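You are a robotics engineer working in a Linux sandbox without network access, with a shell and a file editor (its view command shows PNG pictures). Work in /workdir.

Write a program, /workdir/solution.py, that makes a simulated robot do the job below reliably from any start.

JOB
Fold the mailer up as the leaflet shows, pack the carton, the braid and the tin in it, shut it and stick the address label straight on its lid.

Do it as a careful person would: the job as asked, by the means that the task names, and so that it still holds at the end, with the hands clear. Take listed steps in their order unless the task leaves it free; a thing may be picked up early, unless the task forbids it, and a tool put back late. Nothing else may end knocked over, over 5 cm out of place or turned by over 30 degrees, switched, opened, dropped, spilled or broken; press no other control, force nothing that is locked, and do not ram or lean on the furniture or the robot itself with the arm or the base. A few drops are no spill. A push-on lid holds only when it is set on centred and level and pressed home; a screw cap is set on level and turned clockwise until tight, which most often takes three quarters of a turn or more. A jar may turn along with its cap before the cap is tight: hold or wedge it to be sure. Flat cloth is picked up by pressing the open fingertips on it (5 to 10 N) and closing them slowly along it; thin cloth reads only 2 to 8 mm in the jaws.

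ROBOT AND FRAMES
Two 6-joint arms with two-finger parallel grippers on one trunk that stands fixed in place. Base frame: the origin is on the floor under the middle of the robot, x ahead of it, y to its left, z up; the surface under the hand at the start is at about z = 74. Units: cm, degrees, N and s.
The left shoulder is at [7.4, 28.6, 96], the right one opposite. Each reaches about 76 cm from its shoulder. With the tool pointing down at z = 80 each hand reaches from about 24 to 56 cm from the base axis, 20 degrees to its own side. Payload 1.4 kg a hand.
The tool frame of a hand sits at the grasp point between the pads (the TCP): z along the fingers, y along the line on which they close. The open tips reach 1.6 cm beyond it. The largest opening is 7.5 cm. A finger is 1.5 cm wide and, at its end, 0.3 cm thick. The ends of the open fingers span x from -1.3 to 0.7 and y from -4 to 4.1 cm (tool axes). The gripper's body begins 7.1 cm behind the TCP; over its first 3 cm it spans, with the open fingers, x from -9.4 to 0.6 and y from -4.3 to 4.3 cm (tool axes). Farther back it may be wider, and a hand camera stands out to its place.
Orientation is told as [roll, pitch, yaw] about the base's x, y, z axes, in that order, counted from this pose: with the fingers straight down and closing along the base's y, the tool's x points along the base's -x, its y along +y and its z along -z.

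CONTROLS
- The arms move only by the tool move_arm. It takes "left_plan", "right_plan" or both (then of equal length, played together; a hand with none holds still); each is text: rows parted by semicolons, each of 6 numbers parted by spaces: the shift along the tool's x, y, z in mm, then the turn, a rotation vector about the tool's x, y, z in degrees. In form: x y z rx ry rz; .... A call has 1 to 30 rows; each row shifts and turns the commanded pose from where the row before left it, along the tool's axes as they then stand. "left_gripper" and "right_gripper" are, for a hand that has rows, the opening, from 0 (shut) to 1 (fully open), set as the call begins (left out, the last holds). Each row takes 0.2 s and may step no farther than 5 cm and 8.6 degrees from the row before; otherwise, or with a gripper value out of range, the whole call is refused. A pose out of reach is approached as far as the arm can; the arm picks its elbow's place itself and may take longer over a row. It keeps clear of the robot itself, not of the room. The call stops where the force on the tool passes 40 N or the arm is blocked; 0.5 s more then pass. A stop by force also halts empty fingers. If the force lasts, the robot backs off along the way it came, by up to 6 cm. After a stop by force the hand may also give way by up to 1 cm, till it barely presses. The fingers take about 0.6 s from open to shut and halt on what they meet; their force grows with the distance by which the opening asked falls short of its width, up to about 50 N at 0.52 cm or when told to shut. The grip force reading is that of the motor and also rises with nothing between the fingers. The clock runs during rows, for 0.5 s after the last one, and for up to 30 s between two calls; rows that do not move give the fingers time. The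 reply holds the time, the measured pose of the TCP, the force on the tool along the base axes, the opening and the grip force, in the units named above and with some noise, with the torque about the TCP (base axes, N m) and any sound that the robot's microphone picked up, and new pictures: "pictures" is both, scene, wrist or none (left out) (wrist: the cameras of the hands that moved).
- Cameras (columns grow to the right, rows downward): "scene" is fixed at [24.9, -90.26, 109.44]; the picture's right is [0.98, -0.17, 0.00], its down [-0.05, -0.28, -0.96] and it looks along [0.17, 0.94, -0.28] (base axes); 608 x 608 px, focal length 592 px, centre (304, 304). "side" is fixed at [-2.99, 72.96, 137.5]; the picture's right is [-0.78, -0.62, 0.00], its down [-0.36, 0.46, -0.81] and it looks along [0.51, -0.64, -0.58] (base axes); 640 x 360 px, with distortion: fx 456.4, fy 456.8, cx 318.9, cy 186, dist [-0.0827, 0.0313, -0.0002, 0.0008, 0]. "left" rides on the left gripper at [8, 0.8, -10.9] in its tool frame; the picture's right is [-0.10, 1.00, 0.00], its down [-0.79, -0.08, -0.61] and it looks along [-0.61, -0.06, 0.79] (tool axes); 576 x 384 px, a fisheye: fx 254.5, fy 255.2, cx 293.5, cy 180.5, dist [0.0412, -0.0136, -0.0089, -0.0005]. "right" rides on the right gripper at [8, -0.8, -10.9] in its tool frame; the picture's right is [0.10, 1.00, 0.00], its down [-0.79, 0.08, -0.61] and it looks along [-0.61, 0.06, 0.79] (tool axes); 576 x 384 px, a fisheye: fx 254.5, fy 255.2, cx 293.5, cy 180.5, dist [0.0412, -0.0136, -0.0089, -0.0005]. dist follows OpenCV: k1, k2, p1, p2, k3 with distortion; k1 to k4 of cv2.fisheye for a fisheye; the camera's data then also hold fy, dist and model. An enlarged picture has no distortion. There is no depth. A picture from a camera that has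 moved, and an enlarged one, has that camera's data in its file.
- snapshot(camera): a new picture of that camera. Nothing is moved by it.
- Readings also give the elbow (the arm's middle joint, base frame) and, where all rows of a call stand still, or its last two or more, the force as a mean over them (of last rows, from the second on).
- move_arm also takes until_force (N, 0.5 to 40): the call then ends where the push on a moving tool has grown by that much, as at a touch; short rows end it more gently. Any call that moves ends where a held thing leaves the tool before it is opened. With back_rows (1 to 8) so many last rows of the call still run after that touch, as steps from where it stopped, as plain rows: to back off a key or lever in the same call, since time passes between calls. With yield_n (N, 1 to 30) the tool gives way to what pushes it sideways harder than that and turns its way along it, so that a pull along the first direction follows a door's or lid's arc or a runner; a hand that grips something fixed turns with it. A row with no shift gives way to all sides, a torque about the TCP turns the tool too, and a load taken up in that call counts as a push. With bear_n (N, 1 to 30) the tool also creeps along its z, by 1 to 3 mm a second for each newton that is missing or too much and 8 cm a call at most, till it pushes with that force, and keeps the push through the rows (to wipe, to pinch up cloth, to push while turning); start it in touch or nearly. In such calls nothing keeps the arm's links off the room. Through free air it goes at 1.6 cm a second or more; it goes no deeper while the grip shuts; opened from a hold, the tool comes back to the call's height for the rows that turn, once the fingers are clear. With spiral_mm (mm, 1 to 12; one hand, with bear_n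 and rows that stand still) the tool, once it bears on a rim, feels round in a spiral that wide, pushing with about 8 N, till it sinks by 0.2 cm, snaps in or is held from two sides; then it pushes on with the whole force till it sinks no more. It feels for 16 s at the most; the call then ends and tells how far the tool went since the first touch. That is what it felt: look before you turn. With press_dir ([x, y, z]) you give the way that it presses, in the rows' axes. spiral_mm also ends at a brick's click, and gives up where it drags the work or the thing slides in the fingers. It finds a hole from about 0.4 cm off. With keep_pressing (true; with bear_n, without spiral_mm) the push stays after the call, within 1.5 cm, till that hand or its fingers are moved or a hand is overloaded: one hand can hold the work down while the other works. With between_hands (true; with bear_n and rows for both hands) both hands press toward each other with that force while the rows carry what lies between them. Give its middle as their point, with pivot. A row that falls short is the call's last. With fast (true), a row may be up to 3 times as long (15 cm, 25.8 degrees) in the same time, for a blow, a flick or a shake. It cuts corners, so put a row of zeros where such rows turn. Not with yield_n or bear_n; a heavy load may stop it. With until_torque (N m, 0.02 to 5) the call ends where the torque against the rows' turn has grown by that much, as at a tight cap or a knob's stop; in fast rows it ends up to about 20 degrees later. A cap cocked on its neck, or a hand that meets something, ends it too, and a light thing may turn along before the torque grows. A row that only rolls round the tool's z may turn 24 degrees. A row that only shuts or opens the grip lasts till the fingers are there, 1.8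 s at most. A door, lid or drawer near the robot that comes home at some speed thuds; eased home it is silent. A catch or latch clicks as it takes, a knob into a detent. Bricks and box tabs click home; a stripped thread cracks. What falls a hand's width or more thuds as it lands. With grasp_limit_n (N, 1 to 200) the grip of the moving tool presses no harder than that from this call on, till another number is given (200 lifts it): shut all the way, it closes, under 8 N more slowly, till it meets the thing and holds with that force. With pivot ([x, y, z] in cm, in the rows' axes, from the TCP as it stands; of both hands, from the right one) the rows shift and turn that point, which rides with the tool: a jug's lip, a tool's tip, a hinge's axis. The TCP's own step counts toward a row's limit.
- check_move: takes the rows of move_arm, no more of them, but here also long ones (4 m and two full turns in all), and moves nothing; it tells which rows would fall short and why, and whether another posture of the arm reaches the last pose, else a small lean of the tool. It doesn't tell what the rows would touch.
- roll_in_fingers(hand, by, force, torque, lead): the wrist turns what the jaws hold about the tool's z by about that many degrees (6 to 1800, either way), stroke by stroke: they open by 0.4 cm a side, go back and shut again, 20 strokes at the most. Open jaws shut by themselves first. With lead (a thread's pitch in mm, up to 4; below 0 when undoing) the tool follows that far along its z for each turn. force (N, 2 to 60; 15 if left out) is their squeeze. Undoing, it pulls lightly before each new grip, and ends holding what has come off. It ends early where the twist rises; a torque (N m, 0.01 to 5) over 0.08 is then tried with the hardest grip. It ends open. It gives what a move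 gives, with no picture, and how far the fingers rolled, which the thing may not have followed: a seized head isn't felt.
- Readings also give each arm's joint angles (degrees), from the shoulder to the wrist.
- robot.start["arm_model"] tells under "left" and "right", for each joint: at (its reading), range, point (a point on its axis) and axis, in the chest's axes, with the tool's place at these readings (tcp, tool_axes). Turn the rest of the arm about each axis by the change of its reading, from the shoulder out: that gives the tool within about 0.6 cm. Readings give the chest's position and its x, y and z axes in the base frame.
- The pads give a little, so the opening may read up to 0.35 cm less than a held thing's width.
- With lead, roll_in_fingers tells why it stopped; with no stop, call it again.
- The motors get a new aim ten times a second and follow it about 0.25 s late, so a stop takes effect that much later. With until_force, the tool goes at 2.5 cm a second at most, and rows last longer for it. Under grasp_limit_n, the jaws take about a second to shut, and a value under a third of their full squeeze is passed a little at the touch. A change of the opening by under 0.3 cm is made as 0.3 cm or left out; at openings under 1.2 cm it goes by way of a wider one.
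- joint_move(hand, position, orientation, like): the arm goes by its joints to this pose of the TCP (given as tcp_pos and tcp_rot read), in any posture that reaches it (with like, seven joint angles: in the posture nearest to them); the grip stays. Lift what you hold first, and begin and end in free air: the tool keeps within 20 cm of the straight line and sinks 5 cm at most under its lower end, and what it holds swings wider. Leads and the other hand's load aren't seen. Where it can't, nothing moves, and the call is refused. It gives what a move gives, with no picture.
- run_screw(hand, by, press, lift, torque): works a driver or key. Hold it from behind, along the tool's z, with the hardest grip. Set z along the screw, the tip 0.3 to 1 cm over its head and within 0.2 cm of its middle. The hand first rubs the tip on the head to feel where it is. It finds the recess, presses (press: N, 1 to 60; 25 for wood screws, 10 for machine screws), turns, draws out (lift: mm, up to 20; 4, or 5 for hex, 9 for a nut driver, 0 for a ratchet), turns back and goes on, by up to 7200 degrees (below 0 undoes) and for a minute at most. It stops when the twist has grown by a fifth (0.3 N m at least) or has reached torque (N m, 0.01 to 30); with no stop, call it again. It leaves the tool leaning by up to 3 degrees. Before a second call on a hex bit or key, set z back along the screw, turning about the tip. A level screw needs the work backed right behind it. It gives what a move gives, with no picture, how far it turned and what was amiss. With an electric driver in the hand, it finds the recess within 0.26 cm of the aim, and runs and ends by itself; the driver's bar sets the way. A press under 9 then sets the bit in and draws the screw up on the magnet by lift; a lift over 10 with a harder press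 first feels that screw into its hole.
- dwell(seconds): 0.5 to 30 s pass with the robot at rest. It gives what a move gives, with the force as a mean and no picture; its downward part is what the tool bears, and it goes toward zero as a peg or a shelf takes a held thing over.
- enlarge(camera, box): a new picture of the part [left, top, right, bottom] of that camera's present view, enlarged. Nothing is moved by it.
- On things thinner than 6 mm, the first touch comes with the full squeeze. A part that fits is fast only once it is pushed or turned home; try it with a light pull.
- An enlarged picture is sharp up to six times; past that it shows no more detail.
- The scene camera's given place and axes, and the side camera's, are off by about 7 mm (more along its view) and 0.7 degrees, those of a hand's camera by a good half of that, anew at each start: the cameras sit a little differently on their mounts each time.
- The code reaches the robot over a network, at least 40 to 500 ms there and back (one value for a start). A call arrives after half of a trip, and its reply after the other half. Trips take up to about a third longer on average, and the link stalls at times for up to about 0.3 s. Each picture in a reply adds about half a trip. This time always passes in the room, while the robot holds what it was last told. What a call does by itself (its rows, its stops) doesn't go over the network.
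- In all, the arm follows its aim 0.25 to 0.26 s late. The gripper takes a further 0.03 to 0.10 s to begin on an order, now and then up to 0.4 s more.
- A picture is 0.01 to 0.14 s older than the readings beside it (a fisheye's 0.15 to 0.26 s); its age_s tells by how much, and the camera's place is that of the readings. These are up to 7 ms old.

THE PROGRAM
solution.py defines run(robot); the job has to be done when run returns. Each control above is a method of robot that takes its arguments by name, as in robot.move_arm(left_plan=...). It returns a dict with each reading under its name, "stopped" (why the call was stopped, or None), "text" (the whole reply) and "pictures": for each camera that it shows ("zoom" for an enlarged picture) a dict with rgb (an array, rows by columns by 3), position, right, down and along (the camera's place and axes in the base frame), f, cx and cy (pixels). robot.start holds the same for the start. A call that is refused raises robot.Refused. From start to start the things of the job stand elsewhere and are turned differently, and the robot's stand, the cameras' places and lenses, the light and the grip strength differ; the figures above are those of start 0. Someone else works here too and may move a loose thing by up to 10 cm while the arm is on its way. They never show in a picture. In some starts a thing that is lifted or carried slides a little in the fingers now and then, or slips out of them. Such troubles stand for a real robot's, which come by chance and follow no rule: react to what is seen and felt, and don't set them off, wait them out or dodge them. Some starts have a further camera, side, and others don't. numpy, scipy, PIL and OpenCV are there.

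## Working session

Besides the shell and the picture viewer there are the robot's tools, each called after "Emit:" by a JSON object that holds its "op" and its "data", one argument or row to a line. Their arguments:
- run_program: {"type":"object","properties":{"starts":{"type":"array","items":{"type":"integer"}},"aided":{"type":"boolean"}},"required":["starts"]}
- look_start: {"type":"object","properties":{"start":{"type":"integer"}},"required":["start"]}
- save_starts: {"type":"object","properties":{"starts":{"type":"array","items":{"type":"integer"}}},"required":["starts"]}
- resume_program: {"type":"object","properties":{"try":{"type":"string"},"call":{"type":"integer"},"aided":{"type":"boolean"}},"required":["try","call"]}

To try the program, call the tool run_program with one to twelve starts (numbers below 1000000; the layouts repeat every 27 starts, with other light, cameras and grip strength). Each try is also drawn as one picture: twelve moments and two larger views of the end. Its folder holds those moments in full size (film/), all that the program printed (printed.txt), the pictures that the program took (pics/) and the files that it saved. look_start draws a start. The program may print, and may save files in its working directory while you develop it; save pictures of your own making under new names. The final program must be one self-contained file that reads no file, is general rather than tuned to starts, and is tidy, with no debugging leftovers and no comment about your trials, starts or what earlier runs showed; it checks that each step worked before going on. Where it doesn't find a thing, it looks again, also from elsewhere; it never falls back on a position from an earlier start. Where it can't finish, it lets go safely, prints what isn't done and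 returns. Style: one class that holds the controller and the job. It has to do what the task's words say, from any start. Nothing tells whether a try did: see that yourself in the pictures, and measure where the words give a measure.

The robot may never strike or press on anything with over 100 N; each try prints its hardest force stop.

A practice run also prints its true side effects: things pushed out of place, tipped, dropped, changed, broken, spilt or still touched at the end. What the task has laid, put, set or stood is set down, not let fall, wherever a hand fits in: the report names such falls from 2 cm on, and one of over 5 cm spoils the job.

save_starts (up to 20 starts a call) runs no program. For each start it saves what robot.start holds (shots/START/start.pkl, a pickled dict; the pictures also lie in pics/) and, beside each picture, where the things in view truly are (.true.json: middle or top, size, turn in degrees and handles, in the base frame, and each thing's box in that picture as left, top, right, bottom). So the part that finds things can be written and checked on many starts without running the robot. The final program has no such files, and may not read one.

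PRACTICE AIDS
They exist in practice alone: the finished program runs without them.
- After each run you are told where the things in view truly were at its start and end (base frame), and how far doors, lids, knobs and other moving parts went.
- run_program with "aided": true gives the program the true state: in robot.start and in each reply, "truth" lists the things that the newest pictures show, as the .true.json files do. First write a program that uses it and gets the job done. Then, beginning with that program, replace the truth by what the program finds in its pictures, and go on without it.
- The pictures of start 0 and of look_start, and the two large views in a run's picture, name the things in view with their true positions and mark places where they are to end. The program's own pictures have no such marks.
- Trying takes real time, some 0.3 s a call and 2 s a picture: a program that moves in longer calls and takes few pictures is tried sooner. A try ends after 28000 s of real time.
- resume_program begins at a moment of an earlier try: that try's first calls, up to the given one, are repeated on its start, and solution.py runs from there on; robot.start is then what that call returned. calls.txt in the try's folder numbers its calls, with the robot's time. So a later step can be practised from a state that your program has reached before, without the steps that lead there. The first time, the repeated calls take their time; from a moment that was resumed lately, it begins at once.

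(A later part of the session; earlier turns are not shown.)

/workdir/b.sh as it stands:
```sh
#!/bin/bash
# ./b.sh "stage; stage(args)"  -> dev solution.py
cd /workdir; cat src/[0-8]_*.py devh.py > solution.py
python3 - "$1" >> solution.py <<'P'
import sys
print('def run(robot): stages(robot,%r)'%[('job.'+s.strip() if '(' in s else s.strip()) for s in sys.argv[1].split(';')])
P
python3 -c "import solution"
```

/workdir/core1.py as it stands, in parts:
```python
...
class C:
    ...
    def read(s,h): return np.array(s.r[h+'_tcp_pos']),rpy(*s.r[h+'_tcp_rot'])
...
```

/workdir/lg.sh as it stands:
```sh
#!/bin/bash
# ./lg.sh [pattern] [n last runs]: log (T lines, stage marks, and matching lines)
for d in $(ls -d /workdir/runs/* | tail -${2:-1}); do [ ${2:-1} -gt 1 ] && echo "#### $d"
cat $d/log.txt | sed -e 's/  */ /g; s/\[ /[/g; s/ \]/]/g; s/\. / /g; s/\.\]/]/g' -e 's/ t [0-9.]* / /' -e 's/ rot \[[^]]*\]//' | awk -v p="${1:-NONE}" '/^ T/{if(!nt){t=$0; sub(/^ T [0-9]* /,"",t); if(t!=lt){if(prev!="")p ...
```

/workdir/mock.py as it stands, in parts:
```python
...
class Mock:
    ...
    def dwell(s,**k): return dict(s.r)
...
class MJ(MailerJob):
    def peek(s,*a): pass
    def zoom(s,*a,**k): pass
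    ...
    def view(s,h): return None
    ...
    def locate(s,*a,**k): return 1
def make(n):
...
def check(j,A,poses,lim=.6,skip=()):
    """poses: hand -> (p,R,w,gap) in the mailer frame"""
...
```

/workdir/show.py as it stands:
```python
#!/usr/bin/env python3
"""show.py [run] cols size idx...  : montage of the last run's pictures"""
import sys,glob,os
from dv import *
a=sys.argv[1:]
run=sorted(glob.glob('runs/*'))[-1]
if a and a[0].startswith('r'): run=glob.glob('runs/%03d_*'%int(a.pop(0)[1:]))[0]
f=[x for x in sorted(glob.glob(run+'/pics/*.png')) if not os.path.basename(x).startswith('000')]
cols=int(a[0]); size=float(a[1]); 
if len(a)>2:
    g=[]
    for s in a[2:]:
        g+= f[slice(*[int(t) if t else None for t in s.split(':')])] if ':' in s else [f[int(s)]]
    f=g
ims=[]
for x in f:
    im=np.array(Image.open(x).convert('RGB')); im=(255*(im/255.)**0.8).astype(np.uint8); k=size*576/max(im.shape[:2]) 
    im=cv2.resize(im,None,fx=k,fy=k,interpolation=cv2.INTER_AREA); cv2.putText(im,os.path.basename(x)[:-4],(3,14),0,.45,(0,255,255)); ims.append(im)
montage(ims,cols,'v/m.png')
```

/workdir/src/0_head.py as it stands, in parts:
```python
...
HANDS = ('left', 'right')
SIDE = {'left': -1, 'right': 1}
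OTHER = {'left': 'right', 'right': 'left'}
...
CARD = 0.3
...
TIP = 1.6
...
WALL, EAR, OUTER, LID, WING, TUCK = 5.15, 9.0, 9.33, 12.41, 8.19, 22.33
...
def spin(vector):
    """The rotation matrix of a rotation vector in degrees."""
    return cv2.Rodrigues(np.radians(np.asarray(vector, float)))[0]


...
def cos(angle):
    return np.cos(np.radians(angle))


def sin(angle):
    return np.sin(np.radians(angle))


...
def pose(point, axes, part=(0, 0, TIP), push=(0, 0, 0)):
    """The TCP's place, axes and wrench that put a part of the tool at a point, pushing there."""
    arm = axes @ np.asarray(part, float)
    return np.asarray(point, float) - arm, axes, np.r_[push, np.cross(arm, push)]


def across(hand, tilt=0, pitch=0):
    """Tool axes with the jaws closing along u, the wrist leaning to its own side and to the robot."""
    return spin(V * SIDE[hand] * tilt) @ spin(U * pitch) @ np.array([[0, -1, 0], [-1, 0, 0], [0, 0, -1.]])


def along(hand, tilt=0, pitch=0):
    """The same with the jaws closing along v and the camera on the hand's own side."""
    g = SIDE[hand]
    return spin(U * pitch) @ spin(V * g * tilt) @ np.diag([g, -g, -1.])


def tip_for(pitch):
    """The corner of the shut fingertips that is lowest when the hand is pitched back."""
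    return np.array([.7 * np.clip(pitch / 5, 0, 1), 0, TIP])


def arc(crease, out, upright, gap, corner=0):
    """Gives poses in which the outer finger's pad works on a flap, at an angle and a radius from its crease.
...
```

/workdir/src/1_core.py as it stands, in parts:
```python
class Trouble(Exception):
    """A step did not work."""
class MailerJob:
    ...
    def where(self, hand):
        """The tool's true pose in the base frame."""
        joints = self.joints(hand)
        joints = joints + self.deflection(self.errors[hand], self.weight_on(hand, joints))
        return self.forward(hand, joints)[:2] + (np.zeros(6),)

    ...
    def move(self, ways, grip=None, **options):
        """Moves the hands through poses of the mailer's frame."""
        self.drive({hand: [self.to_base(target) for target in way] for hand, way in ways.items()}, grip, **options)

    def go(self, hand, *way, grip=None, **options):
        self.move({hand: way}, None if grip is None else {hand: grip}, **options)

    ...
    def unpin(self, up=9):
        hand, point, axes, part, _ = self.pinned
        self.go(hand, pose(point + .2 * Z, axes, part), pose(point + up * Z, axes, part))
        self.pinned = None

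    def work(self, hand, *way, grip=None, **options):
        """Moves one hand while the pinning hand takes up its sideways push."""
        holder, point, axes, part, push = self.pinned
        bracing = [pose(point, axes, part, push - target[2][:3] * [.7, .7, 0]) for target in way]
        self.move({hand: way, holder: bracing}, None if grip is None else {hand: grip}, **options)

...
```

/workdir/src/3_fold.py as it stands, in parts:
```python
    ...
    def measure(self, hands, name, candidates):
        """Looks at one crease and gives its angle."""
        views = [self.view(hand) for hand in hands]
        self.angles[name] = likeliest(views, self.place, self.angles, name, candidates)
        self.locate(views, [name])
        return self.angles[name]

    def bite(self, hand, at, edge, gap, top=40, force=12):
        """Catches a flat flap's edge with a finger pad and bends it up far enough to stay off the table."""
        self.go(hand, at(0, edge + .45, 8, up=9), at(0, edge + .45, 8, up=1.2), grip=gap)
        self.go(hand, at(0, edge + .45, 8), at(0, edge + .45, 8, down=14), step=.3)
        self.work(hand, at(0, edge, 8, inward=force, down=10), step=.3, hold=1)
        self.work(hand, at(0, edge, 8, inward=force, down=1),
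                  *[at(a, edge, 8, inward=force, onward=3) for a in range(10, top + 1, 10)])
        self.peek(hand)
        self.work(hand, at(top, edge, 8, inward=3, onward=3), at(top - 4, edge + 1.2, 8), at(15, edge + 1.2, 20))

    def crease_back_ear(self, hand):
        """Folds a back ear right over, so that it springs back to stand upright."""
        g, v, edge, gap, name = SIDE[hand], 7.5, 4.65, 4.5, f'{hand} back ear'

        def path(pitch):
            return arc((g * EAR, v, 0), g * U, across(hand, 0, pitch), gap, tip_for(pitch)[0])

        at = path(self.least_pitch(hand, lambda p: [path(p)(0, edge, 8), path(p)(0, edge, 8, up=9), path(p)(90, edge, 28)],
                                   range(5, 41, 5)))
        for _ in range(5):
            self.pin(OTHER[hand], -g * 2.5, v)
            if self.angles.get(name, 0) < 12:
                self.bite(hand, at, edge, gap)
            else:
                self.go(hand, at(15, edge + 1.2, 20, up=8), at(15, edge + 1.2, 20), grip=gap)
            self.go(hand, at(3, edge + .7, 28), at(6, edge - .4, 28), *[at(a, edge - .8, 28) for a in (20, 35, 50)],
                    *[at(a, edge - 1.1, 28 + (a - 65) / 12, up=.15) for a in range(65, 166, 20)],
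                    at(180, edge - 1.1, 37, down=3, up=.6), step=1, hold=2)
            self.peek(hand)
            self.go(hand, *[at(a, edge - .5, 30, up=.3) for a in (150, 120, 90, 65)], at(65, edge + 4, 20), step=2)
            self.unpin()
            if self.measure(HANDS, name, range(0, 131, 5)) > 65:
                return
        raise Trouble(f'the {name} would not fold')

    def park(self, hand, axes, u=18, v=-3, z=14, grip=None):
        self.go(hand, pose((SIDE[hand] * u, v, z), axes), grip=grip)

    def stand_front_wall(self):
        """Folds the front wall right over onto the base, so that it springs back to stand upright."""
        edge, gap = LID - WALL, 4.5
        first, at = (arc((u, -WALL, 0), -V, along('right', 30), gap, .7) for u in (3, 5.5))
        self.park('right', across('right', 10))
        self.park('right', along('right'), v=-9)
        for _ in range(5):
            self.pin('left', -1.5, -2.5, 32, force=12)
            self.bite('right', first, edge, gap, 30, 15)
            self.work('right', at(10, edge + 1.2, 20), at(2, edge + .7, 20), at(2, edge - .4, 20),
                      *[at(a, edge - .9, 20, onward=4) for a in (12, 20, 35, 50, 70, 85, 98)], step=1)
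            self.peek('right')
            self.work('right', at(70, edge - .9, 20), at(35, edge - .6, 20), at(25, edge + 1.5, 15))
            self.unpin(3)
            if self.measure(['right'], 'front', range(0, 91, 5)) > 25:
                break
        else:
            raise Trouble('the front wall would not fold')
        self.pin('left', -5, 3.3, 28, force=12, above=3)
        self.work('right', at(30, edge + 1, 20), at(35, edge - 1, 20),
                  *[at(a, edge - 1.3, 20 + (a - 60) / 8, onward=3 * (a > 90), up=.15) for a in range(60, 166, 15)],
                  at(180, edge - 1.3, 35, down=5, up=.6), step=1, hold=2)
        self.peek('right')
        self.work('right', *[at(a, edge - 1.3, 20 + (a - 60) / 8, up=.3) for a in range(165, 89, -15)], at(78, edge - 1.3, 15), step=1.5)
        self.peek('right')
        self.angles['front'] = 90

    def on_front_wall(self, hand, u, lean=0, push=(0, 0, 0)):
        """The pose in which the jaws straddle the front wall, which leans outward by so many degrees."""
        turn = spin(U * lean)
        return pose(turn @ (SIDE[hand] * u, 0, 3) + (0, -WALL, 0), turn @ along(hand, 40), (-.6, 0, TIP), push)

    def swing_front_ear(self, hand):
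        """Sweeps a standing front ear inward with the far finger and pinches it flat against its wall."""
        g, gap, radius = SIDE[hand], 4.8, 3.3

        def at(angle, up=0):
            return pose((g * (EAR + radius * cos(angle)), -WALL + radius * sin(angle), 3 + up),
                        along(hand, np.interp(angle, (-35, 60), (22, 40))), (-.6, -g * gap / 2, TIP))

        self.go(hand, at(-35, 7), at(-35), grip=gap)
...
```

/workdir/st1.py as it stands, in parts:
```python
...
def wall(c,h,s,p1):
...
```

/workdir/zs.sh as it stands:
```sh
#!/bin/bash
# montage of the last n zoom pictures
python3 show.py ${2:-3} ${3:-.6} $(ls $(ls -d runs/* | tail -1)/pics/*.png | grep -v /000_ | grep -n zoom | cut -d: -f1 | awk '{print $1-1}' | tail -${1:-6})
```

Emit:
{"op": "resume_program", "data": {
  "try": "046_start2",
  "call": 66,
  "aided": true
}}

```text
start 2: the program ran to its end; ended at 203 s after 32 calls; force stops 1, the hardest at 45 N; side effects: parcel is still touched; parcel front is still touched; picture: runs/048_start2/film.png
truly, at the start (base frame, cm): mailer middle [39.3, 2.9, 74.1], turned -25.0 degrees; carton middle [33.9, -24.0, 75.2], turned -113.0 degrees; mailer inside top [39.5, 3.2, 74.3], turned -25.0 degrees; braid middle [41.3, -27.5, 75.2], turned -120.0 degrees; tin middle [48.8, -31.1, 75.2], turned -108.0 degrees; address label middle [38.7, 43.0, 81.5], turned -68.0 degrees; mailer left outer wall middle [27.6, 8.4, 74.1], turned to -0.0 degrees (shut 90.0, open 0.0); mailer left wall top middle [24.0, 10.2, 74.1], turned to 0.0 degrees (shut 90.0, open 0.0); mailer left inner wall middle [20.4, 11.8, 74.1], turned to 0.0 degrees (shut 90.0, open 0.0); mailer left front ear middle [25.4, -0.1, 74.1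], turned to -0.0 degrees (shut 90.0, open 0.0); mailer left back ear middle [32.8, 15.5, 74.1], turned to 0.0 degrees (shut 90.0, open 0.0); mailer front wall middle [35.5, -5.0, 74.1], turned to 0.0 degrees (shut 90.0, open 0.0); mailer back wall middle [43.1, 10.8, 74.1], turned to -0.0 degrees (shut 90.0, open 0.0); mailer left lid wing middle [36.9, 23.2, 74.1], turned to 0.0 degrees (shut 90.0, open 0.0); mailer lid middle [46.8, 18.6, 74.1], turned to -0.0 degrees (shut 90.0, open 0.0); order tray middle [41.3, -27.5, 74.6], turned -116.0 degrees
truly, at the end (base frame, cm): mailer middle [36.3, 10.3, 74.1], turned -82.0 degrees; carton middle [33.9, -24.0, 75.2], turned -113.0 degrees; mailer inside top [36.7, 10.3, 74.3], turned -82.0 degrees; braid middle [41.3, -27.5, 75.2], turned -120.0 degrees; tin middle [48.8, -31.1, 75.2], turned -108.0 degrees; address label middle [38.7, 43.0, 81.5], turned -68.0 degrees; mailer left back ear middle [43.4, 21.1, 76.3], turned to 73.9 degrees (shut 90.0, open 0.0); mailer right front ear middle [35.1, -0.8, 77.1], turned to -37.3 degrees (shut 90.0, open 0.0); mailer front wall middle [34.3, 10.0, 76.0], turned to 148.9 degrees (shut 90.0, open 0.0); mailer left front ear middle [31.9, 20.5, 77.1], turned to -37.3 degrees (shut 90.0, open 0.0); mailer left outer wall middle [34.4, 23.1, 74.2], turned to 0.3 degrees (shut 90.0, open 0.0); mailer back wall middle [45.0, 11.6, 74.2], turned to 0.0 degrees (shut 90.0, open 0.0); mailer right back ear middle [46.2, 2.8, 76.4], turned to 93.0 degrees (shut 90.0, open 0.0); mailer right outer wall middle [38.2, -2.6, 74.2], turned to 0.3 degrees (shut 90.0, open 0.0); mailer left wall top middle [33.8, 27.1, 74.2], turned to 0.0 degrees (shut 90.0, open 0.0); mailer right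 wall top middle [38.8, -6.5, 74.2], turned to -0.0 degrees (shut 90.0, open 0.0)
truly, parts that move: mailer left outer wall turns from 90 (shut) to 0 (open) degrees: -0 at the start, -0 to 0.3 on the way, 0.3 at the end; mailer left wall top turns from 90 (shut) to 0 (open) degrees: 0 at the start, 0 to 0.1 on the way, 0 at the end; mailer left inner wall turns from 90 (shut) to 0 (open) degrees: 0 at the start, 0 to 0 on the way, 0 at the end; mailer left front ear turns from 90 (shut) to 0 (open) degrees: -0 at the start, -41.3 to 0.1 on the way, -37.3 at the end; mailer left back ear turns from 90 (shut) to 0 (open) degrees: 0 at the start, 0 to 97.7 on the way, 73.9 at the end; mailer front wall turns from 90 (shut) to 0 (open) degrees: 0 at the start, 0 to 150.4 on the way, 148.9 at the end; mailer back wall turns from 90 (shut) to 0 (open) degrees: -0 at the start, -0 to -0 on the way, 0 at the end; mailer left lid wing turns from 90 (shut) to 0 (open) degrees: 0 at the start, 0 to 0.1 on the way, 0.1 at the end
```

```bash
cd /workdir && ./lg.sh . | cut -c1-170 | tail -70
```

```text
== stand_front_wall from call 66 real 0
67 r aim [18 -3 14] err [-0.31 0 -0.21] F [-2 5 -0] g 0.0 
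68 r aim [18 -9 14] err [-0.16 -0.09 -0.12] F [-3 3 0] g 0.0 
69 l aim [-1.5 -2.5 1.3] err [-0.16 0.24 0.31] F [-0 -2 2] g 0.0 
70 l aim [-1.5 -2.5 0.2] err [-0.23 -0.01 -0.14] F [-4 -0 20] g 0.0 
71 r aim [2.39 -10.68 1.86] err [0.22 -0.11 0.06] F [-0 0 2] g 4.55 
72 r aim [2.39 -10.68 0.66] err [0.49 -0.17 -0.41] F [5 -1 27] g 4.52 
73 r aim [2.39 -10.23 0.66] err [0.33 0.36 -0.05] F [3 -19 12] g 4.67 
73 l aim [-1.5 -2.5 0.2] err [-0.09 -1.26 -0.28] F [-6 12 23] g 0.0 
74 r aim [2.39 -9.26 4.29] err [0.37 5.04 1.19] F [-2 0 -1] g 4.55 
74 l aim [-1.5 -2.5 0.2] err [0.07 -1.86 -0.19] F [-4 10 21] g 0.0 
 T 75 lbe=97 rbe=93 [[35.5, 10.0, 74.1], -86.0, 0]
76 r aim [2.39 -11.33 3.29] err [0.03 -0.11 -0.1] F [-2 1 -0] g 4.55 
76 l aim [-1.5 -2.5 0.2] err [0.12 -1.22 -0.06] F [-3 1 13] g 0.0 
77 r aim [4.89 -2.27 7.4] err [-0.13 1.56 0.89] F [2 -3 1] g 4.55 
77 l aim [-1.5 -2.5 0.2] err [0.11 -1.29 -0.09] F [0 -0 15] g 0.0 
 T 78 fw=1 lbe=97 rbe=93 [[35.5, 10.0, 74.1], -86.0, 0]
79 r aim [4.89 -11.01 4.62] err [-0.1 0.25 -0.04] F [0 0 -1] g 4.55 
79 l aim [-1.5 -2.5 0.2] err [-0.01 -1.09 -0.07] F [-0 -2 13] g 0.0 
80 l aim [-1.5 -2.5 3.2] err [0.06 0.08 0.06] F [0 0 -4] g 0.0 
 T 81 fw=1 lbe=94 rbe=93 [[35.8, 10.1, 74.2], -86.0, 0]
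== loc 0.94 [36.35 10.89 -85.57] {'front': 2}
82 l aim [-1.5 -2.5 1.3] err [0.05 0.19 0.18] F [-1 -1 1] g 0.0 
83 l aim [-1.5 -2.5 0.2] err [-0.23 -0.07 -0.09] F [-0 1 16] g 0.0 
84 r aim [2.39 -10.68 1.86] err [0.22 0.06 0.17] F [-0 -2 3] g 4.55 
85 r aim [2.39 -10.68 0.66] err [0.55 -0.25 -0.52] F [4 -1 26] g 4.52 
86 r aim [2.39 -10.23 0.66] err [0.35 0.25 -0.06] F [0 -17 14] g 4.67 
86 l aim [-1.5 -2.5 0.2] err [-0.06 -1.4 -0.21] F [-6 8 21] g 0.0 
87 r aim [2.39 -9.26 4.29] err [0.77 0.76 -0.34] F [3 -14 1] g 4.64 
87 l aim [-1.5 -2.5 0.2] err [-0.02 -1.38 -0.22] F [-4 12 20] g 0.0 
 T 88 fw=26 lbe=94 rbe=93 [[35.9, 10.1, 74.1], -83.0, 0]
89 r aim [2.39 -11.33 3.29] err [-0.12 0.11 0.06] F [-1 1 0] g 4.55 
89 l aim [-1.5 -2.5 0.2] err [-0.01 -0.66 -0.08] F [-1 -3 15] g 0.0 
90 r aim [4.89 -2.27 7.4] err [-0.25 0.41 0.44] F [3 -6 0] g 4.55 
90 l aim [-1.5 -2.5 0.2] err [0.04 -0.87 -0.13] F [-1 2 18] g 0.0 
 T 91 fw=96 lbe=94 rbe=93 [[35.9, 10.0, 74.1], -83.0, 0]
92 r aim [4.89 -11.01 4.62] err [-0.22 0.25 0.02] F [-3 2 -2] g 4.55 
92 l aim [-1.5 -2.5 0.2] err [-0.09 -0.58 -0.08] F [1 1 14] g 0.0 
93 l aim [-1.5 -2.5 3.2] err [0.17 -0.02 -0.05] F [0 3 -2] g 0.0 
 T 94 fw=48 lbe=94 rbe=93 [[36.0, 10.1, 74.2], -83.0, 0]
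== loc 0.83 [36.6 10.84 -81.42] {'front': 47}
95 l aim [-5 3.3 1.3] err [0.14 0.22 0.17] F [0 2 1] g 0.0 
96 l aim [-5 3.3 0.2] err [-0.07 0.04 -0.2] F [-0 1 18] g 0.0 
97 r aim [4.89 2.45 2.18] err [-0.15 -0.25 2.33] F [-1 -0 6] g 4.52 stopped in row 23 (right hand): the force on the tool passed 
97 l aim [-5 3.3 0.2] err [0.13 0.17 0.03] F [-1 -1 4] g 0.0 stopped in row 23 (right hand): the force on the tool passed 
ERR Trouble('a move was cut short: stopped in row 23 (right hand): the force on the tool passed its limit at 45 N (the readings are from after the stop); the commanded po
 T 98 fw=149 lbe=74 lfe=-38 rbe=93 rfe=-38 [[36.3, 10.3, 74.1], -82.0, 0]
== end at call 98 real 114
```

```bash
cd /workdir && ls runs/048_start2/film runs/048_start2/pics | tr '\n' ' ' && python3 - <<'E'
from dv import *
import glob
f=sorted(glob.glob('runs/048_start2/film/*.png'))
z=sorted(glob.glob('runs/048_start2/pics/*zoom.png'))[-1]
ims=[np.array(Image.open(x).convert('RGB').resize((520,520))) for x in [z]]+[np.array(Image.open(x).convert('RGB')) for x in f[-1:]]
ims[1]=cv2.resize(ims[1],None,fx=520/ims[1].shape[0],fy=520/ims[1].shape[0])
Image.fromarray(np.hstack(ims)).save('v/m.png')
E
```

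```text
runs/048_start2/film: 00_130s.png 01_137s.png 02_137s.png 03_145s.png 04_155s.png 05_165s.png 06_165s.png 07_175s.png 08_187s.png 09_202s.png 10_202s.png 11_203s.png  runs/048_start2/pics: 098_right.json 098_right.png 102_right.json 102_right.png 106_right.json 106_right.png 114_right.json 114_right.png 118_right.json 118_right.png 121_right.json 121_right.png 126_zoom.json 126_zoom.png 
```

View /workdir/v/m.png

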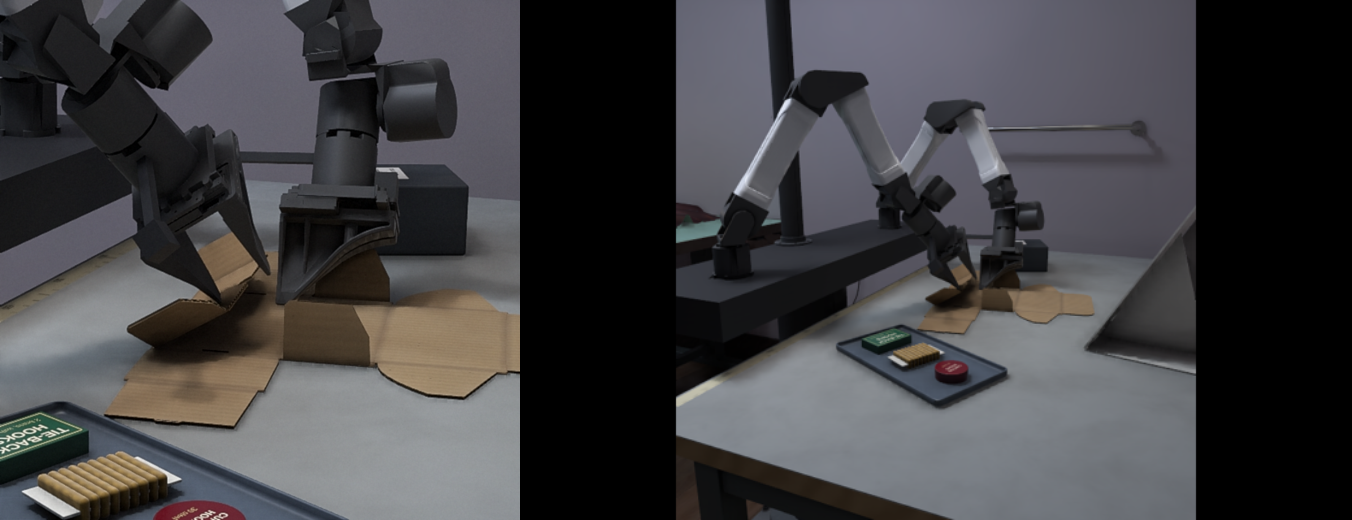

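```bash
cd /workdir && export OMP_NUM_THREADS=1 OPENBLAS_NUM_THREADS=1
python3 - <<'E'
s=open('src/3_fold.py').read()
a=s.index("    def bite("); b=s.index("    def crease_back_ear")
s=s[:a]+'''    def astray(self, hand):
        """How far the hand is from where it was sent."""
        return np.linalg.norm(self.where(hand)[0] - self.aim[hand][0])

    def bite(self, hand, at, edge, gap, top=40, force=12):
        """Catches a flat flap's edge with a finger pad and bends it up far enough to stay off the table."""
        self.go(hand, at(0, edge + .45, 8, up=9), grip=gap)
        for _ in range(3):
            self.go(hand, at(0, edge + .45, 8, up=1.2))
            self.go(hand, at(0, edge + .45, 8), at(0, edge + .45, 8, down=12), step=.3)
            self.work(hand, at(0, edge, 8, inward=force, down=9), step=.3, hold=1)
            self.work(hand, at(0, edge, 8, inward=force, down=1),
                      *[at(a, edge, 8, inward=force, onward=3) for a in range(10, top + 1, 10)])
            caught = self.astray(hand) < 2.2
            self.work(hand, at(top, edge, 8, inward=3, onward=3), at(top - 4, edge + 1.2, 8), at(15, edge + 1.2, 15))
            if caught:
                break

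'''+s[b:]
a=s.index("    def stand_front_wall(")
s=s[:a]+'''    def stand_front_wall(self):
        """Folds the front wall well over toward the base, so that it springs back to stand nearly upright."""
        edge, gap = LID - WALL, 4.5
        first, at = (arc((u, -WALL, 0), -V, along('right', 30), gap, .7) for u in (3, 5.5))
        self.park('right', across('right', 10))
        self.park('right', along('right'), v=-9)
        for _ in range(4):
            self.pin('left', 1.5, 0, 30, force=13)
            self.bite('right', first, edge, gap, 30, 15)
            self.unpin(3)
            self.pin('left', -3.5, 2.3, 15, force=14, above=3)
            self.work('right', at(10, edge + 1.2, 20), at(2, edge + .7, 20), at(2, edge - .4, 20),
                      *[at(a, edge - .9, 20, onward=4) for a in (12, 20, 35, 50, 70, 85, 100)],
                      *[at(a, edge - 1.2, 20 + (a - 100) / 4, onward=push) for a, push in ((115, 4), (130, 6), (143, 9))],
                      step=1, hold=1)
            self.peek('right')
            self.work('right', *[at(a, edge - 1, 20 + max(0, a - 100) / 4) for a in range(130, 54, -15)],
                      at(55, edge + 2.5, 10, up=4), step=2)
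            self.unpin()
            if self.measure(HANDS, 'front', range(0, 91, 5)) > 60:
                return
        raise Trouble('the front wall would not fold')

    def on_front_wall(self, hand, push=(0, 0, 0), up=0):
        """The pose in which the jaws straddle the front wall and hold it nearly upright."""
        turn = spin(U * 5)
        return pose(turn @ (SIDE[hand] * 5.8, 0, 3) + (0, -WALL, up), turn @ along(hand, 40), (-.6, 0, TIP), push)

    def swing_front_ear(self, hand):
        """Sweeps a standing front ear inward with the far finger and pinches it flat against its wall."""
        g, gap, radius, turn = SIDE[hand], 4.8, 3.3, spin(U * 5)

        def at(angle, up=0):
            return pose(turn @ (g * (EAR + radius * cos(angle)), radius * sin(angle), 3) + (0, -WALL, up),
                        turn @ along(hand, np.interp(angle, (-35, 60), (22, 40))), (-.6, -g * gap / 2, TIP))

        self.go(hand, at(-35, 7), at(-35), grip=gap)
        self.go(hand, *[at(a) for a in range(-15, 136, 15)], step=1)
        self.peek(hand)
        self.go(hand, self.on_front_wall(hand), grip=0, hold=6, step=.5, grasp_limit_n=25)
        self.peek(hand)
        return [at(a) for a in range(135, 59, -15)] + [at(60, 7)]

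    def crease_front_ears(self):
        self.go('right', self.on_front_wall('right', up=7), self.on_front_wall('right'), grip=6)
        self.go('right', self.on_front_wall('right'), grip=0, hold=5, grasp_limit_n=40)
        self.go('right', self.on_front_wall('right', -10 * Z), step=1)
        self.park('left', across('left', 15))
        self.park('left', along('left', 22), 14, -8)
        ways = {'left': self.swing_front_ear('left')}
        self.go('left', self.on_front_wall('left', -10 * Z))
        self.go('right', self.on_front_wall('right'))
        self.go('right', self.on_front_wall('right'), grip=4.8, hold=2)
        self.go('right', self.on_front_wall('right', up=7))
        ways['right'] = self.swing_front_ear('right')
        self.zoom()
        self.move({hand: [self.on_front_wall(hand)] for hand in HANDS}, step=1)
        self.move({hand: [self.on_front_wall(hand)] for hand in HANDS}, dict.fromkeys(HANDS, 4.8), hold=2)
        self.move(ways, step=1.5)
        self.angles.update({'left front ear': 92, 'right front ear': 92})
        self.locate([self.view(hand) for hand in HANDS], ['front', 'left front ear', 'right front ear'])
        self.zoom()
'''
open('src/3_fold.py','w').write(s)
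E
./b.sh "look_around; square_up; crease_back_ear('right'); crease_back_ear('left'); stand_front_wall; crease_front_ears" && python3 mock.py "-square_up; stand_front_wall; crease_front_ears" "[2,7,21]"; python3 - <<'E'
from mock import *
j=make(7); j.place=np.array([37,1.5,-90.])
A={'left back ear':93,'right back ear':93}
pin=lambda u,v,t,p=0: pose((u,v,CARD),across('left',t,p),tip_for(p))+(0,)
at=arc((5.5, -WALL, 0), -V, along('right', 30), 4.5, .7)
print(check(j,A,{'left':pin(1.5,0,30)},1,('base',)))
for a in (100,130,145):
    print(a,check(j,{**A,'front':a,'left front ear':-30*(a>140),'right front ear':-30*(a>140)},{'left':pin(-3.5,2.3,15),'right':at(a,6.06,20+(a-100)/4)+(4.5,)},1.5,('base',)))
E
```

```text
2 [ 37.  10. -90.] [stand_front_wall] hands:-0.4(plate-f2@8) t=106
7 [ 37.    1.5 -90. ] [stand_front_wall] hands:-0.3(plate-f2@18) t=104
21 [ 36.2   7.5 -90. ] [stand_front_wall] hands:-0.3(plate-f2@18) beam:0.9(rplate@23) t=104

100 r.f1-front 0.5
130 r.f1-front 1.1
145 l.f1-front 0.7, l.f2-front 0.7, r.f1-front 1.3
```

Emit:
{"op": "resume_program", "data": {
  "try": "046_start2",
  "call": 66,
  "aided": true
}}

```text
start 2: the program ran to its end; ended at 226 s after 47 calls; force stops 0; side effects: none; picture: runs/049_start2/film.png
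truly, at the start (base frame, cm): mailer middle [39.3, 2.9, 74.1], turned -25.0 degrees; carton middle [33.9, -24.0, 75.2], turned -113.0 degrees; mailer inside top [39.5, 3.2, 74.3], turned -25.0 degrees; braid middle [41.3, -27.5, 75.2], turned -120.0 degrees; tin middle [48.8, -31.1, 75.2], turned -108.0 degrees; address label middle [38.7, 43.0, 81.5], turned -68.0 degrees; mailer left outer wall middle [27.6, 8.4, 74.1], turned to -0.0 degrees (shut 90.0, open 0.0); mailer left wall top middle [24.0, 10.2, 74.1], turned to 0.0 degrees (shut 90.0, open 0.0); mailer left inner wall middle [20.4, 11.8, 74.1], turned to 0.0 degrees (shut 90.0, open 0.0); mailer left front ear middle [25.4, -0.1, 74.1], turned to -0.0 degrees (shut 90.0, open 0.0); mailer left back ear middle [32.8, 15.5, 74.1], turned to 0.0 degrees (shut 90.0, open 0.0); mailer front wall middle [35.5, -5.0, 74.1], turned to 0.0 degrees (shut 90.0, open 0.0); mailer back wall middle [43.1, 10.8, 74.1], turned to -0.0 degrees (shut 90.0, open 0.0); mailer left lid wing middle [36.9, 23.2, 74.1], turned to 0.0 degrees (shut 90.0, open 0.0); mailer lid middle [46.8, 18.6, 74.1], turned to -0.0 degrees (shut 90.0, open 0.0); order tray middle [41.3, -27.5, 74.6], turned -116.0 degrees
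truly, at the end (base frame, cm): mailer middle [35.8, 10.2, 74.2], turned -90.0 degrees; carton middle [33.9, -24.0, 75.2], turned -113.0 degrees; mailer inside top [36.2, 10.2, 74.3], turned -90.0 degrees; braid middle [41.3, -27.5, 75.2], turned -120.0 degrees; tin middle [48.8, -31.1, 75.2], turned -108.0 degrees; address label middle [38.7, 43.0, 81.5], turned -68.0 degrees; mailer left front ear middle [31.8, 18.6, 78.1], turned to 103.7 degrees (shut 90.0, open 0.0); mailer right front ear middle [31.9, 1.5, 78.1], turned to 97.6 degrees (shut 90.0, open 0.0); mailer left outer wall middle [35.7, 23.2, 74.2], turned to -0.0 degrees (shut 90.0, open 0.0); mailer right outer wall middle [35.9, -2.8, 74.2], turned to -0.0 degrees (shut 90.0, open 0.0); mailer left wall top middle [35.7, 27.2, 74.2], turned to 0.0 degrees (shut 90.0, open 0.0); mailer right wall top middle [35.9, -6.8, 74.2], turned to 0.0 degrees (shut 90.0, open 0.0); mailer front wall middle [29.7, 10.1, 77.6], turned to 74.4 degrees (shut 90.0, open 0.0); mailer left inner wall middle [35.6, 31.1, 74.2], turned to -0.0 degrees (shut 90.0, open 0.0); mailer right inner wall middle [35.9, -10.7, 74.2], turned to 0.0 degrees (shut 90.0, open 0.0); mailer left back ear middle [44.4, 19.1, 76.4], turned to 93.7 degrees (shut 90.0, open 0.0)
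truly, parts that move: mailer left outer wall turns from 90 (shut) to 0 (open) degrees: -0 at the start, -0 to -0 on the way, -0 at the end; mailer left wall top turns from 90 (shut) to 0 (open) degrees: 0 at the start, 0 to 0 on the way, 0 at the end; mailer left inner wall turns from 90 (shut) to 0 (open) degrees: 0 at the start, 0 to 0 on the way, -0 at the end; mailer left front ear turns from 90 (shut) to 0 (open) degrees: -0 at the start, -20.5 to 172 on the way, 103.7 at the end; mailer left back ear turns from 90 (shut) to 0 (open) degrees: 0 at the start, 0 to 93.8 on the way, 93.7 at the end; mailer front wall turns from 90 (shut) to 0 (open) degrees: 0 at the start, 0 to 144.4 on the way, 74.4 at the end; mailer back wall turns from 90 (shut) to 0 (open) degrees: -0 at the start, -0 to -0 on the way, -0 at the end; mailer left lid wing turns from 90 (shut) to 0 (open) degrees: 0 at the start, 0 to 0.1 on the way, 0.1 at the end
```

```bash
cd /workdir && ./lg.sh | cut -c1-170 | tail -50; ./zs.sh 3 3 .7
```

```text
== stand_front_wall from call 66 real 0
80 l aim [-3.5 2.3 0.2] err [-0.17 -0.5 -0.35] F [-2 6 26] g 0.0 
 T 81 fw=144 lbe=94 lfe=-20 rbe=93 rfe=-20 [[35.8, 10.2, 74.1], -89.0, 0]
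83 l aim [-3.5 2.3 9.2] err [-0.14 -0.04 -0.27] F [1 -0 -4] g 0.0 
 T 84 fw=77 lbe=94 lfe=-7 rbe=93 rfe=-7 [[35.8, 10.2, 74.1], -89.0, 0]
== loc 0.82 [36.57 10.49 -88.37] {'front': 75}
== crease_front_ears from call 86 real 65
93 l aim [-7.13 -5.44 2.6] err [-0.34 0.28 -0.31] F [-2 4 -2] g 4.76 
 T 94 fw=85 lfe=140 rbe=93 rfe=-4 [[36.3, 10.1, 74.2], -91.0, 0]
95 l aim [-6.26 -5.38 2.6] err [-0.11 0.75 -0.03] F [-1 1 3] g 0.78 
 T 96 fw=84 lbe=94 lfe=172 rbe=93 rfe=-4 [[36.2, 10.2, 74.2], -91.0, 0]
102 r aim [7.13 -5.44 2.6] err [0.52 0.11 -0.29] F [4 -1 2] g 4.84 
 T 103 fw=84 lbe=94 lfe=172 rbe=93 rfe=118 [[36.2, 10.2, 74.2], -91.0, 0]
104 r aim [6.26 -5.38 2.6] err [0.12 0.2 -0.07] F [0 1 2] g 0.72 
 T 105 fw=84 lbe=94 lfe=172 rbe=93 rfe=172 [[36.2, 10.2, 74.2], -91.0, 0]
109 r aim [11.11 -4.92 9.64] err [0.04 -0.01 -0] F [0 -2 -3] g 4.78 
 T 110 fw=74 lbe=94 lfe=104 rfe=98 [[35.8, 10.2, 74.2], -90.0, 0]
== loc 0.91 [36.41 10.7 -88.9] {'front': 75, 'left front ear': 110, 'right front ear': 109}
== end at call 113 real 160
```

View /workdir/v/m.png

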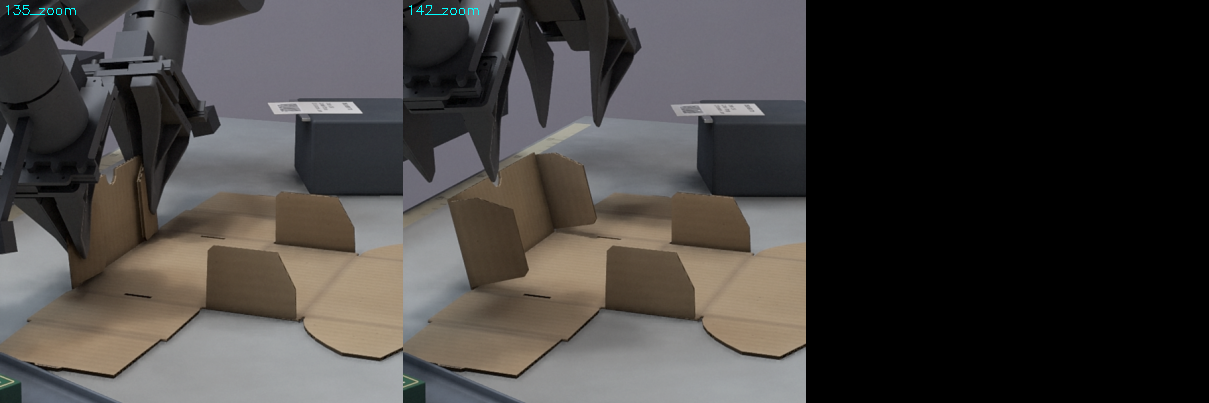

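```bash
cd /workdir && awk '$1>=70 && $1<=113 && $3=="t" {print $1,$2,$4, $0}' runs/049_start2/log.txt | sed -e 's/  */ /g; s/\[ /[/g; s/ \]/]/g; s/\. / /g' | awk '{printf "%s%s t%s ", $1,$2,$3; s=$0; sub(/.*err/,"err",s); sub(/ rot \[[^]]*\]/,"",s); print s}' | grep -v "^7[0-9]l" | cut -c1-70 | tr '\n' '|'; grep " T " runs/049_start2/log.txt | tail -4
```

```text
71r t144.6 err [-0.03 0.19 0.08] F [-1 0 3.] g 4.55 |72r t146.1 err [0.14 0.12 0.04] F [1 -0 1.] g 4.55 |73r t148.6 err [0.3 -0.03 -0.21] F [3 1 22.] g 4.52 |74r t150.9 err [0.27 0.6 0.02] F [-2 -14 8.] g 4.64 |75r t153.1 err [0.31 0.53 -0.] F [-2 -15 3.] g 4.67 |76r t155.5 err [-0.18 0.06 0.01] F [-2 2 -1.] g 4.55 |80r t168.2 err [0.06 0.48 0.21] F [-1 -4 11.] g 4.52 |80l t168.2 err [-0.17 -0.5 -0.35] F [-2 6 26.] g 0.0 |82r t172.1 err [0.03 0.04 -0.22] F [1 -0 -1.] g 4.55 |82l t172.1 err [-0.04 -0.09 -0.22] F [-2 1 22.] g 0.0 |83l t174.5 err [-0.14 -0.04 -0.27] F [1 -0 -4.] g 0.0 |87r t179.2 err [0.21 0.01 0.23] F [-0 0 2.] g 6.03 |88r t182.9 err [0.06 0.07 0.26] F [2 -3 2.] g 0.23 |89r t184.7 err [0.23 -0.03 -0.04] F [6 -4 24.] g 0.23 |90l t186.8 err [-0.23 0.21 -0.36] F [0 3 -0.] g 0.0 |91l t190.3 err [-0.06 0.29 -0.09] F [-1 3 1.] g 0.0 |92l t192.3 err [0.11 -0.02 0.09] F [-2 1 2.] g 4.76 |93l t195.7 err [-0.34 0.28 -0.31] F [-2 4 -2.] g 4.76 |95l t198.7 err [-0.11 0.75 -0.03] F [-1 1 3.] g 0.78 |97l t200.9 err [-0.32 0.52 -0.19] F [1 3 12.] g 0.61 |98r t202.6 err [-0.2 0.07 0.22] F [6 -3 5.] g 0.23 |99r t204.6 err [-0.22 0.01 0.13] F [1 -2 2.] g 4.84 |100r t206.1 err [-0.21 0.1 -0.01] F [1 -0 -2.] g 4.84 |101r t208.2 err [0.1 0.24 0.03] F [-0 1 2.] g 4.84 |102r t211.5 err [0.52 0.11 -0.29] F [4 -1 2.] g 4.84 |104r t214.7 err [0.12 0.2 -0.07] F [0 1 2.] g 0.72 |107l t217.6 err [-0.14 0.59 -0.02] F [-0 3 0.]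 g 0.61 |107r t217.6 err [0.11 0.21 -0.06] F [2 -1 0.] g 0.55 |108l t219.5 err [-0.11 0.3 -0.03] F [0 2 -2.] g 4.76 |108r t219.5 err [0.09 0.25 -0.04] F [2 -2 1.] g 4.78 |109l t222.7 err [-0.11 0.21 -0.24] F [1 -2 -2.] g 4.76 |109r t222.7 err [0.04 -0.01 -0.] F [0 -2 -3.] g 4.78 |   T 106 fw=84 lbe=94 lfe=172 rbe=93 rfe=172 [[36.2, 10.2, 74.2], -91.0, 0]
   T 110 fw=74 lbe=94 lfe=104 rfe=98 [[35.8, 10.2, 74.2], -90.0, 0]
   T 111 fw=74 lbe=94 lfe=104 rfe=98 [[35.8, 10.2, 74.2], -90.0, 0]
   T 112 fw=74 lbe=94 lfe=104 rfe=98 [[35.8, 10.2, 74.2], -90.0, 0]
```

```bash
cd /workdir && export OMP_NUM_THREADS=1 OPENBLAS_NUM_THREADS=1
python3 - <<'E'
s=open('src/3_fold.py').read()
s=s.replace("for u in (3, 5.5))","for u in (3, 6))").replace("self.pin('left', -3.5, 2.3, 15, force=14, above=3)","self.pin('left', -4, 2.5, 15, force=13, above=3)")
s=s.replace("""((115, 4), (130, 6), (143, 9))],
                      step=1, hold=1)
""","""((115, 4), (130, 6), (146, 12))],
                      step=1, hold=1)
            self.robot.dwell(seconds=20)
""")
a=s.index("    def on_front_wall(")
s=s[:a]+'''    def on_front_wall(self, hand, u, push=(0, 0, 0), up=0):
        """The pose in which the jaws straddle the front wall and hold it nearly upright."""
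        turn = spin(U * 3)
        return pose(turn @ (SIDE[hand] * u, 0, 3) + (0, -WALL, up), turn @ along(hand, 40), (-.6, 0, TIP), push)

    def crease_front_ear(self, hand):
        """While one hand holds the front wall, the other sweeps its ear inward and pinches it flat."""
        g, holder, gap, radius, turn = SIDE[hand], OTHER[hand], 4.8, 3.3, spin(U * 3)

        def at(angle, up=0):
            return pose(turn @ (g * (EAR + radius * cos(angle)), radius * sin(angle), 3) + (0, -WALL, up),
                        turn @ along(hand, np.interp(angle, (-35, 60), (22, 40))), (-.6, -g * gap / 2, TIP))

        self.move({holder: [self.on_front_wall(holder, 3.2, up=8)], hand: [at(-35, 8)]}, {holder: 4, hand: gap})
        self.go(holder, self.on_front_wall(holder, 3.2))
        self.go(holder, self.on_front_wall(holder, 3.2), grip=0, hold=4, grasp_limit_n=40)
        self.move({holder: [self.on_front_wall(holder, 3.2, -7 * Z)], hand: [at(-35)]})
        self.go(hand, *[at(a) for a in range(-15, 136, 15)], step=1)
        self.go(hand, self.on_front_wall(hand, 5.8), grip=0, hold=4, step=.5, grasp_limit_n=25)
        self.peek(hand)
        self.go(hand, self.on_front_wall(hand, 5.8), *[at(a) for a in range(135, 59, -15)], at(60, 8), grip=gap, step=1.5)
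        self.go(holder, self.on_front_wall(holder, 3.2))
        self.go(holder, self.on_front_wall(holder, 3.2), self.on_front_wall(holder, 3.2), self.on_front_wall(holder, 3.2),
                self.on_front_wall(holder, 3.2, up=8), grip=3)
        self.angles[f'{hand} front ear'] = 94
        self.locate([self.view(hand) for hand in HANDS], ['front', f'{hand} front ear'])
'''
s=s.replace("""                return
        raise Trouble('the front wall would not fold')""","""                self.park('left', across('left', 15))
                self.park('left', along('left', 22), 14, -8)
                return
        raise Trouble('the front wall would not fold')""")
open('src/3_fold.py','w').write(s)
E
./b.sh "look_around; square_up; crease_back_ear('right'); crease_back_ear('left'); stand_front_wall; crease_front_ear('left'); crease_front_ear('right')" && python3 mock.py "-square_up; stand_front_wall; crease_front_ear('left'); crease_front_ear('right')" "[2,7,21]"
```

```text
2 [ 37.  10. -90.] [stand_front_wall] hands:-0.4(plate-f2@8) [crease_front_ear('left] feeder:1.5(lcam@6) t=109
7 [ 37.    1.5 -90. ] [stand_front_wall] hands:-0.3(plate-f2@18) t=107
21 [ 36.2   7.5 -90. ] [stand_front_wall] hands:-0.3(plate-f2@18) beam:0.7(rplate@23) t=107
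```

Emit:
{"op": "resume_program", "data": {
  "try": "046_start2",
  "call": 66,
  "aided": true
}}

```text
start 2: the program ran to its end; ended at 213 s after 28 calls; force stops 1, the hardest at 52 N; side effects: parcel front is still touched; parcel left front ear is still touched; picture: runs/050_start2/film.png
truly, at the start (base frame, cm): mailer middle [39.3, 2.9, 74.1], turned -25.0 degrees; carton middle [33.9, -24.0, 75.2], turned -113.0 degrees; mailer inside top [39.5, 3.2, 74.3], turned -25.0 degrees; braid middle [41.3, -27.5, 75.2], turned -120.0 degrees; tin middle [48.8, -31.1, 75.2], turned -108.0 degrees; address label middle [38.7, 43.0, 81.5], turned -68.0 degrees; mailer left outer wall middle [27.6, 8.4, 74.1], turned to -0.0 degrees (shut 90.0, open 0.0); mailer left wall top middle [24.0, 10.2, 74.1], turned to 0.0 degrees (shut 90.0, open 0.0); mailer left inner wall middle [20.4, 11.8, 74.1], turned to 0.0 degrees (shut 90.0, open 0.0); mailer left front ear middle [25.4, -0.1, 74.1], turned to -0.0 degrees (shut 90.0, open 0.0); mailer left back ear middle [32.8, 15.5, 74.1], turned to 0.0 degrees (shut 90.0, open 0.0); mailer front wall middle [35.5, -5.0, 74.1], turned to 0.0 degrees (shut 90.0, open 0.0); mailer back wall middle [43.1, 10.8, 74.1], turned to -0.0 degrees (shut 90.0, open 0.0); mailer left lid wing middle [36.9, 23.2, 74.1], turned to 0.0 degrees (shut 90.0, open 0.0); mailer lid middle [46.8, 18.6, 74.1], turned to -0.0 degrees (shut 90.0, open 0.0); order tray middle [41.3, -27.5, 74.6], turned -116.0 degrees
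truly, at the end (base frame, cm): mailer middle [35.8, 10.2, 74.2], turned -89.0 degrees; carton middle [33.9, -24.0, 75.2], turned -113.0 degrees; mailer inside top [36.2, 10.2, 74.3], turned -89.0 degrees; braid middle [41.3, -27.5, 75.2], turned -120.0 degrees; tin middle [48.8, -31.1, 75.2], turned -108.0 degrees; address label middle [38.7, 43.0, 81.5], turned -68.0 degrees; mailer front wall middle [30.5, 10.1, 77.8], turned to 86.3 degrees (shut 90.0, open 0.0); mailer left front ear middle [29.6, 21.3, 77.6], turned to -18.5 degrees (shut 90.0, open 0.0); mailer right front ear middle [29.8, -1.0, 77.6], turned to -20.1 degrees (shut 90.0, open 0.0); mailer right outer wall middle [36.0, -2.8, 74.2], turned to 0.1 degrees (shut 90.0, open 0.0); mailer left outer wall middle [35.7, 23.2, 74.2], turned to 0.2 degrees (shut 90.0, open 0.0); mailer left wall top middle [35.6, 27.2, 74.2], turned to -0.0 degrees (shut 90.0, open 0.0); mailer right wall top middle [36.1, -6.8, 74.2], turned to 0.0 degrees (shut 90.0, open 0.0); mailer left inner wall middle [35.6, 31.0, 74.2], turned to -0.0 degrees (shut 90.0, open 0.0); mailer right back ear middle [44.6, 1.4, 76.4], turned to 93.1 degrees (shut 90.0, open 0.0); mailer back wall middle [44.7, 10.3, 74.2], turned to -0.1 degrees (shut 90.0, open 0.0)
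truly, parts that move: mailer left outer wall turns from 90 (shut) to 0 (open) degrees: -0 at the start, -0 to 0.2 on the way, 0.2 at the end; mailer left wall top turns from 90 (shut) to 0 (open) degrees: 0 at the start, 0 to 0 on the way, -0 at the end; mailer left inner wall turns from 90 (shut) to 0 (open) degrees: 0 at the start, 0 to 0 on the way, -0 at the end; mailer left front ear turns from 90 (shut) to 0 (open) degrees: -0 at the start, -38.6 to -0 on the way, -18.5 at the end; mailer left back ear turns from 90 (shut) to 0 (open) degrees: 0 at the start, 0 to 93.8 on the way, 93.8 at the end; mailer front wall turns from 90 (shut) to 0 (open) degrees: 0 at the start, 0 to 149.7 on the way, 86.3 at the end; mailer back wall turns from 90 (shut) to 0 (open) degrees: -0 at the start, -0.1 to -0 on the way, -0.1 at the end; mailer left lid wing turns from 90 (shut) to 0 (open) degrees: 0 at the start, 0 to 0.1 on the way, 0.1 at the end
```

```bash
cd /workdir && ./lg.sh | cut -c1-170 | tail -50
```

```text
== stand_front_wall from call 66 real 0
80 l aim [-4 2.5 0.2] err [-0.19 -0.51 -0.33] F [-4 6 25] g 0.0 
 T 82 fw=150 lbe=94 lfe=-39 rbe=93 rfe=-39 [[35.8, 10.1, 74.1], -89.0, 0]
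84 l aim [-4 2.5 9.2] err [-0.07 -0.02 -0.21] F [1 -0 -2] g 0.0 
 T 85 fw=89 lbe=94 lfe=-20 rbe=93 rfe=-20 [[35.8, 10.1, 74.1], -89.0, 0]
== loc 0.75 [36.4 10.45 -88.34] {'front': 89}
== job.crease_front_ear('left') from call 89 real 112
93 r aim [3.66 -5.29 2.61] err [-0.04 0.09 -0.21] F [1 0 2] g 0.23 stopped in row 3 (left hand): the force on the tool passed i 
93 l aim [-12.26 -9.58 2.55] err [0.01 0.33 3.66] F [-1 -3 3] g 4.78 stopped in row 3 (left hand): the force on the tool passed i 
ERR Trouble('a move was cut short: stopped in row 3 (left hand): the force on the tool passed its limit at 52 N (the readings are from after the stop); the commanded pose
 T 94 fw=86 lfe=-19 rbe=93 rfe=-20 [[35.8, 10.2, 74.2], -89.0, 0]
== end at call 94 real 125
```

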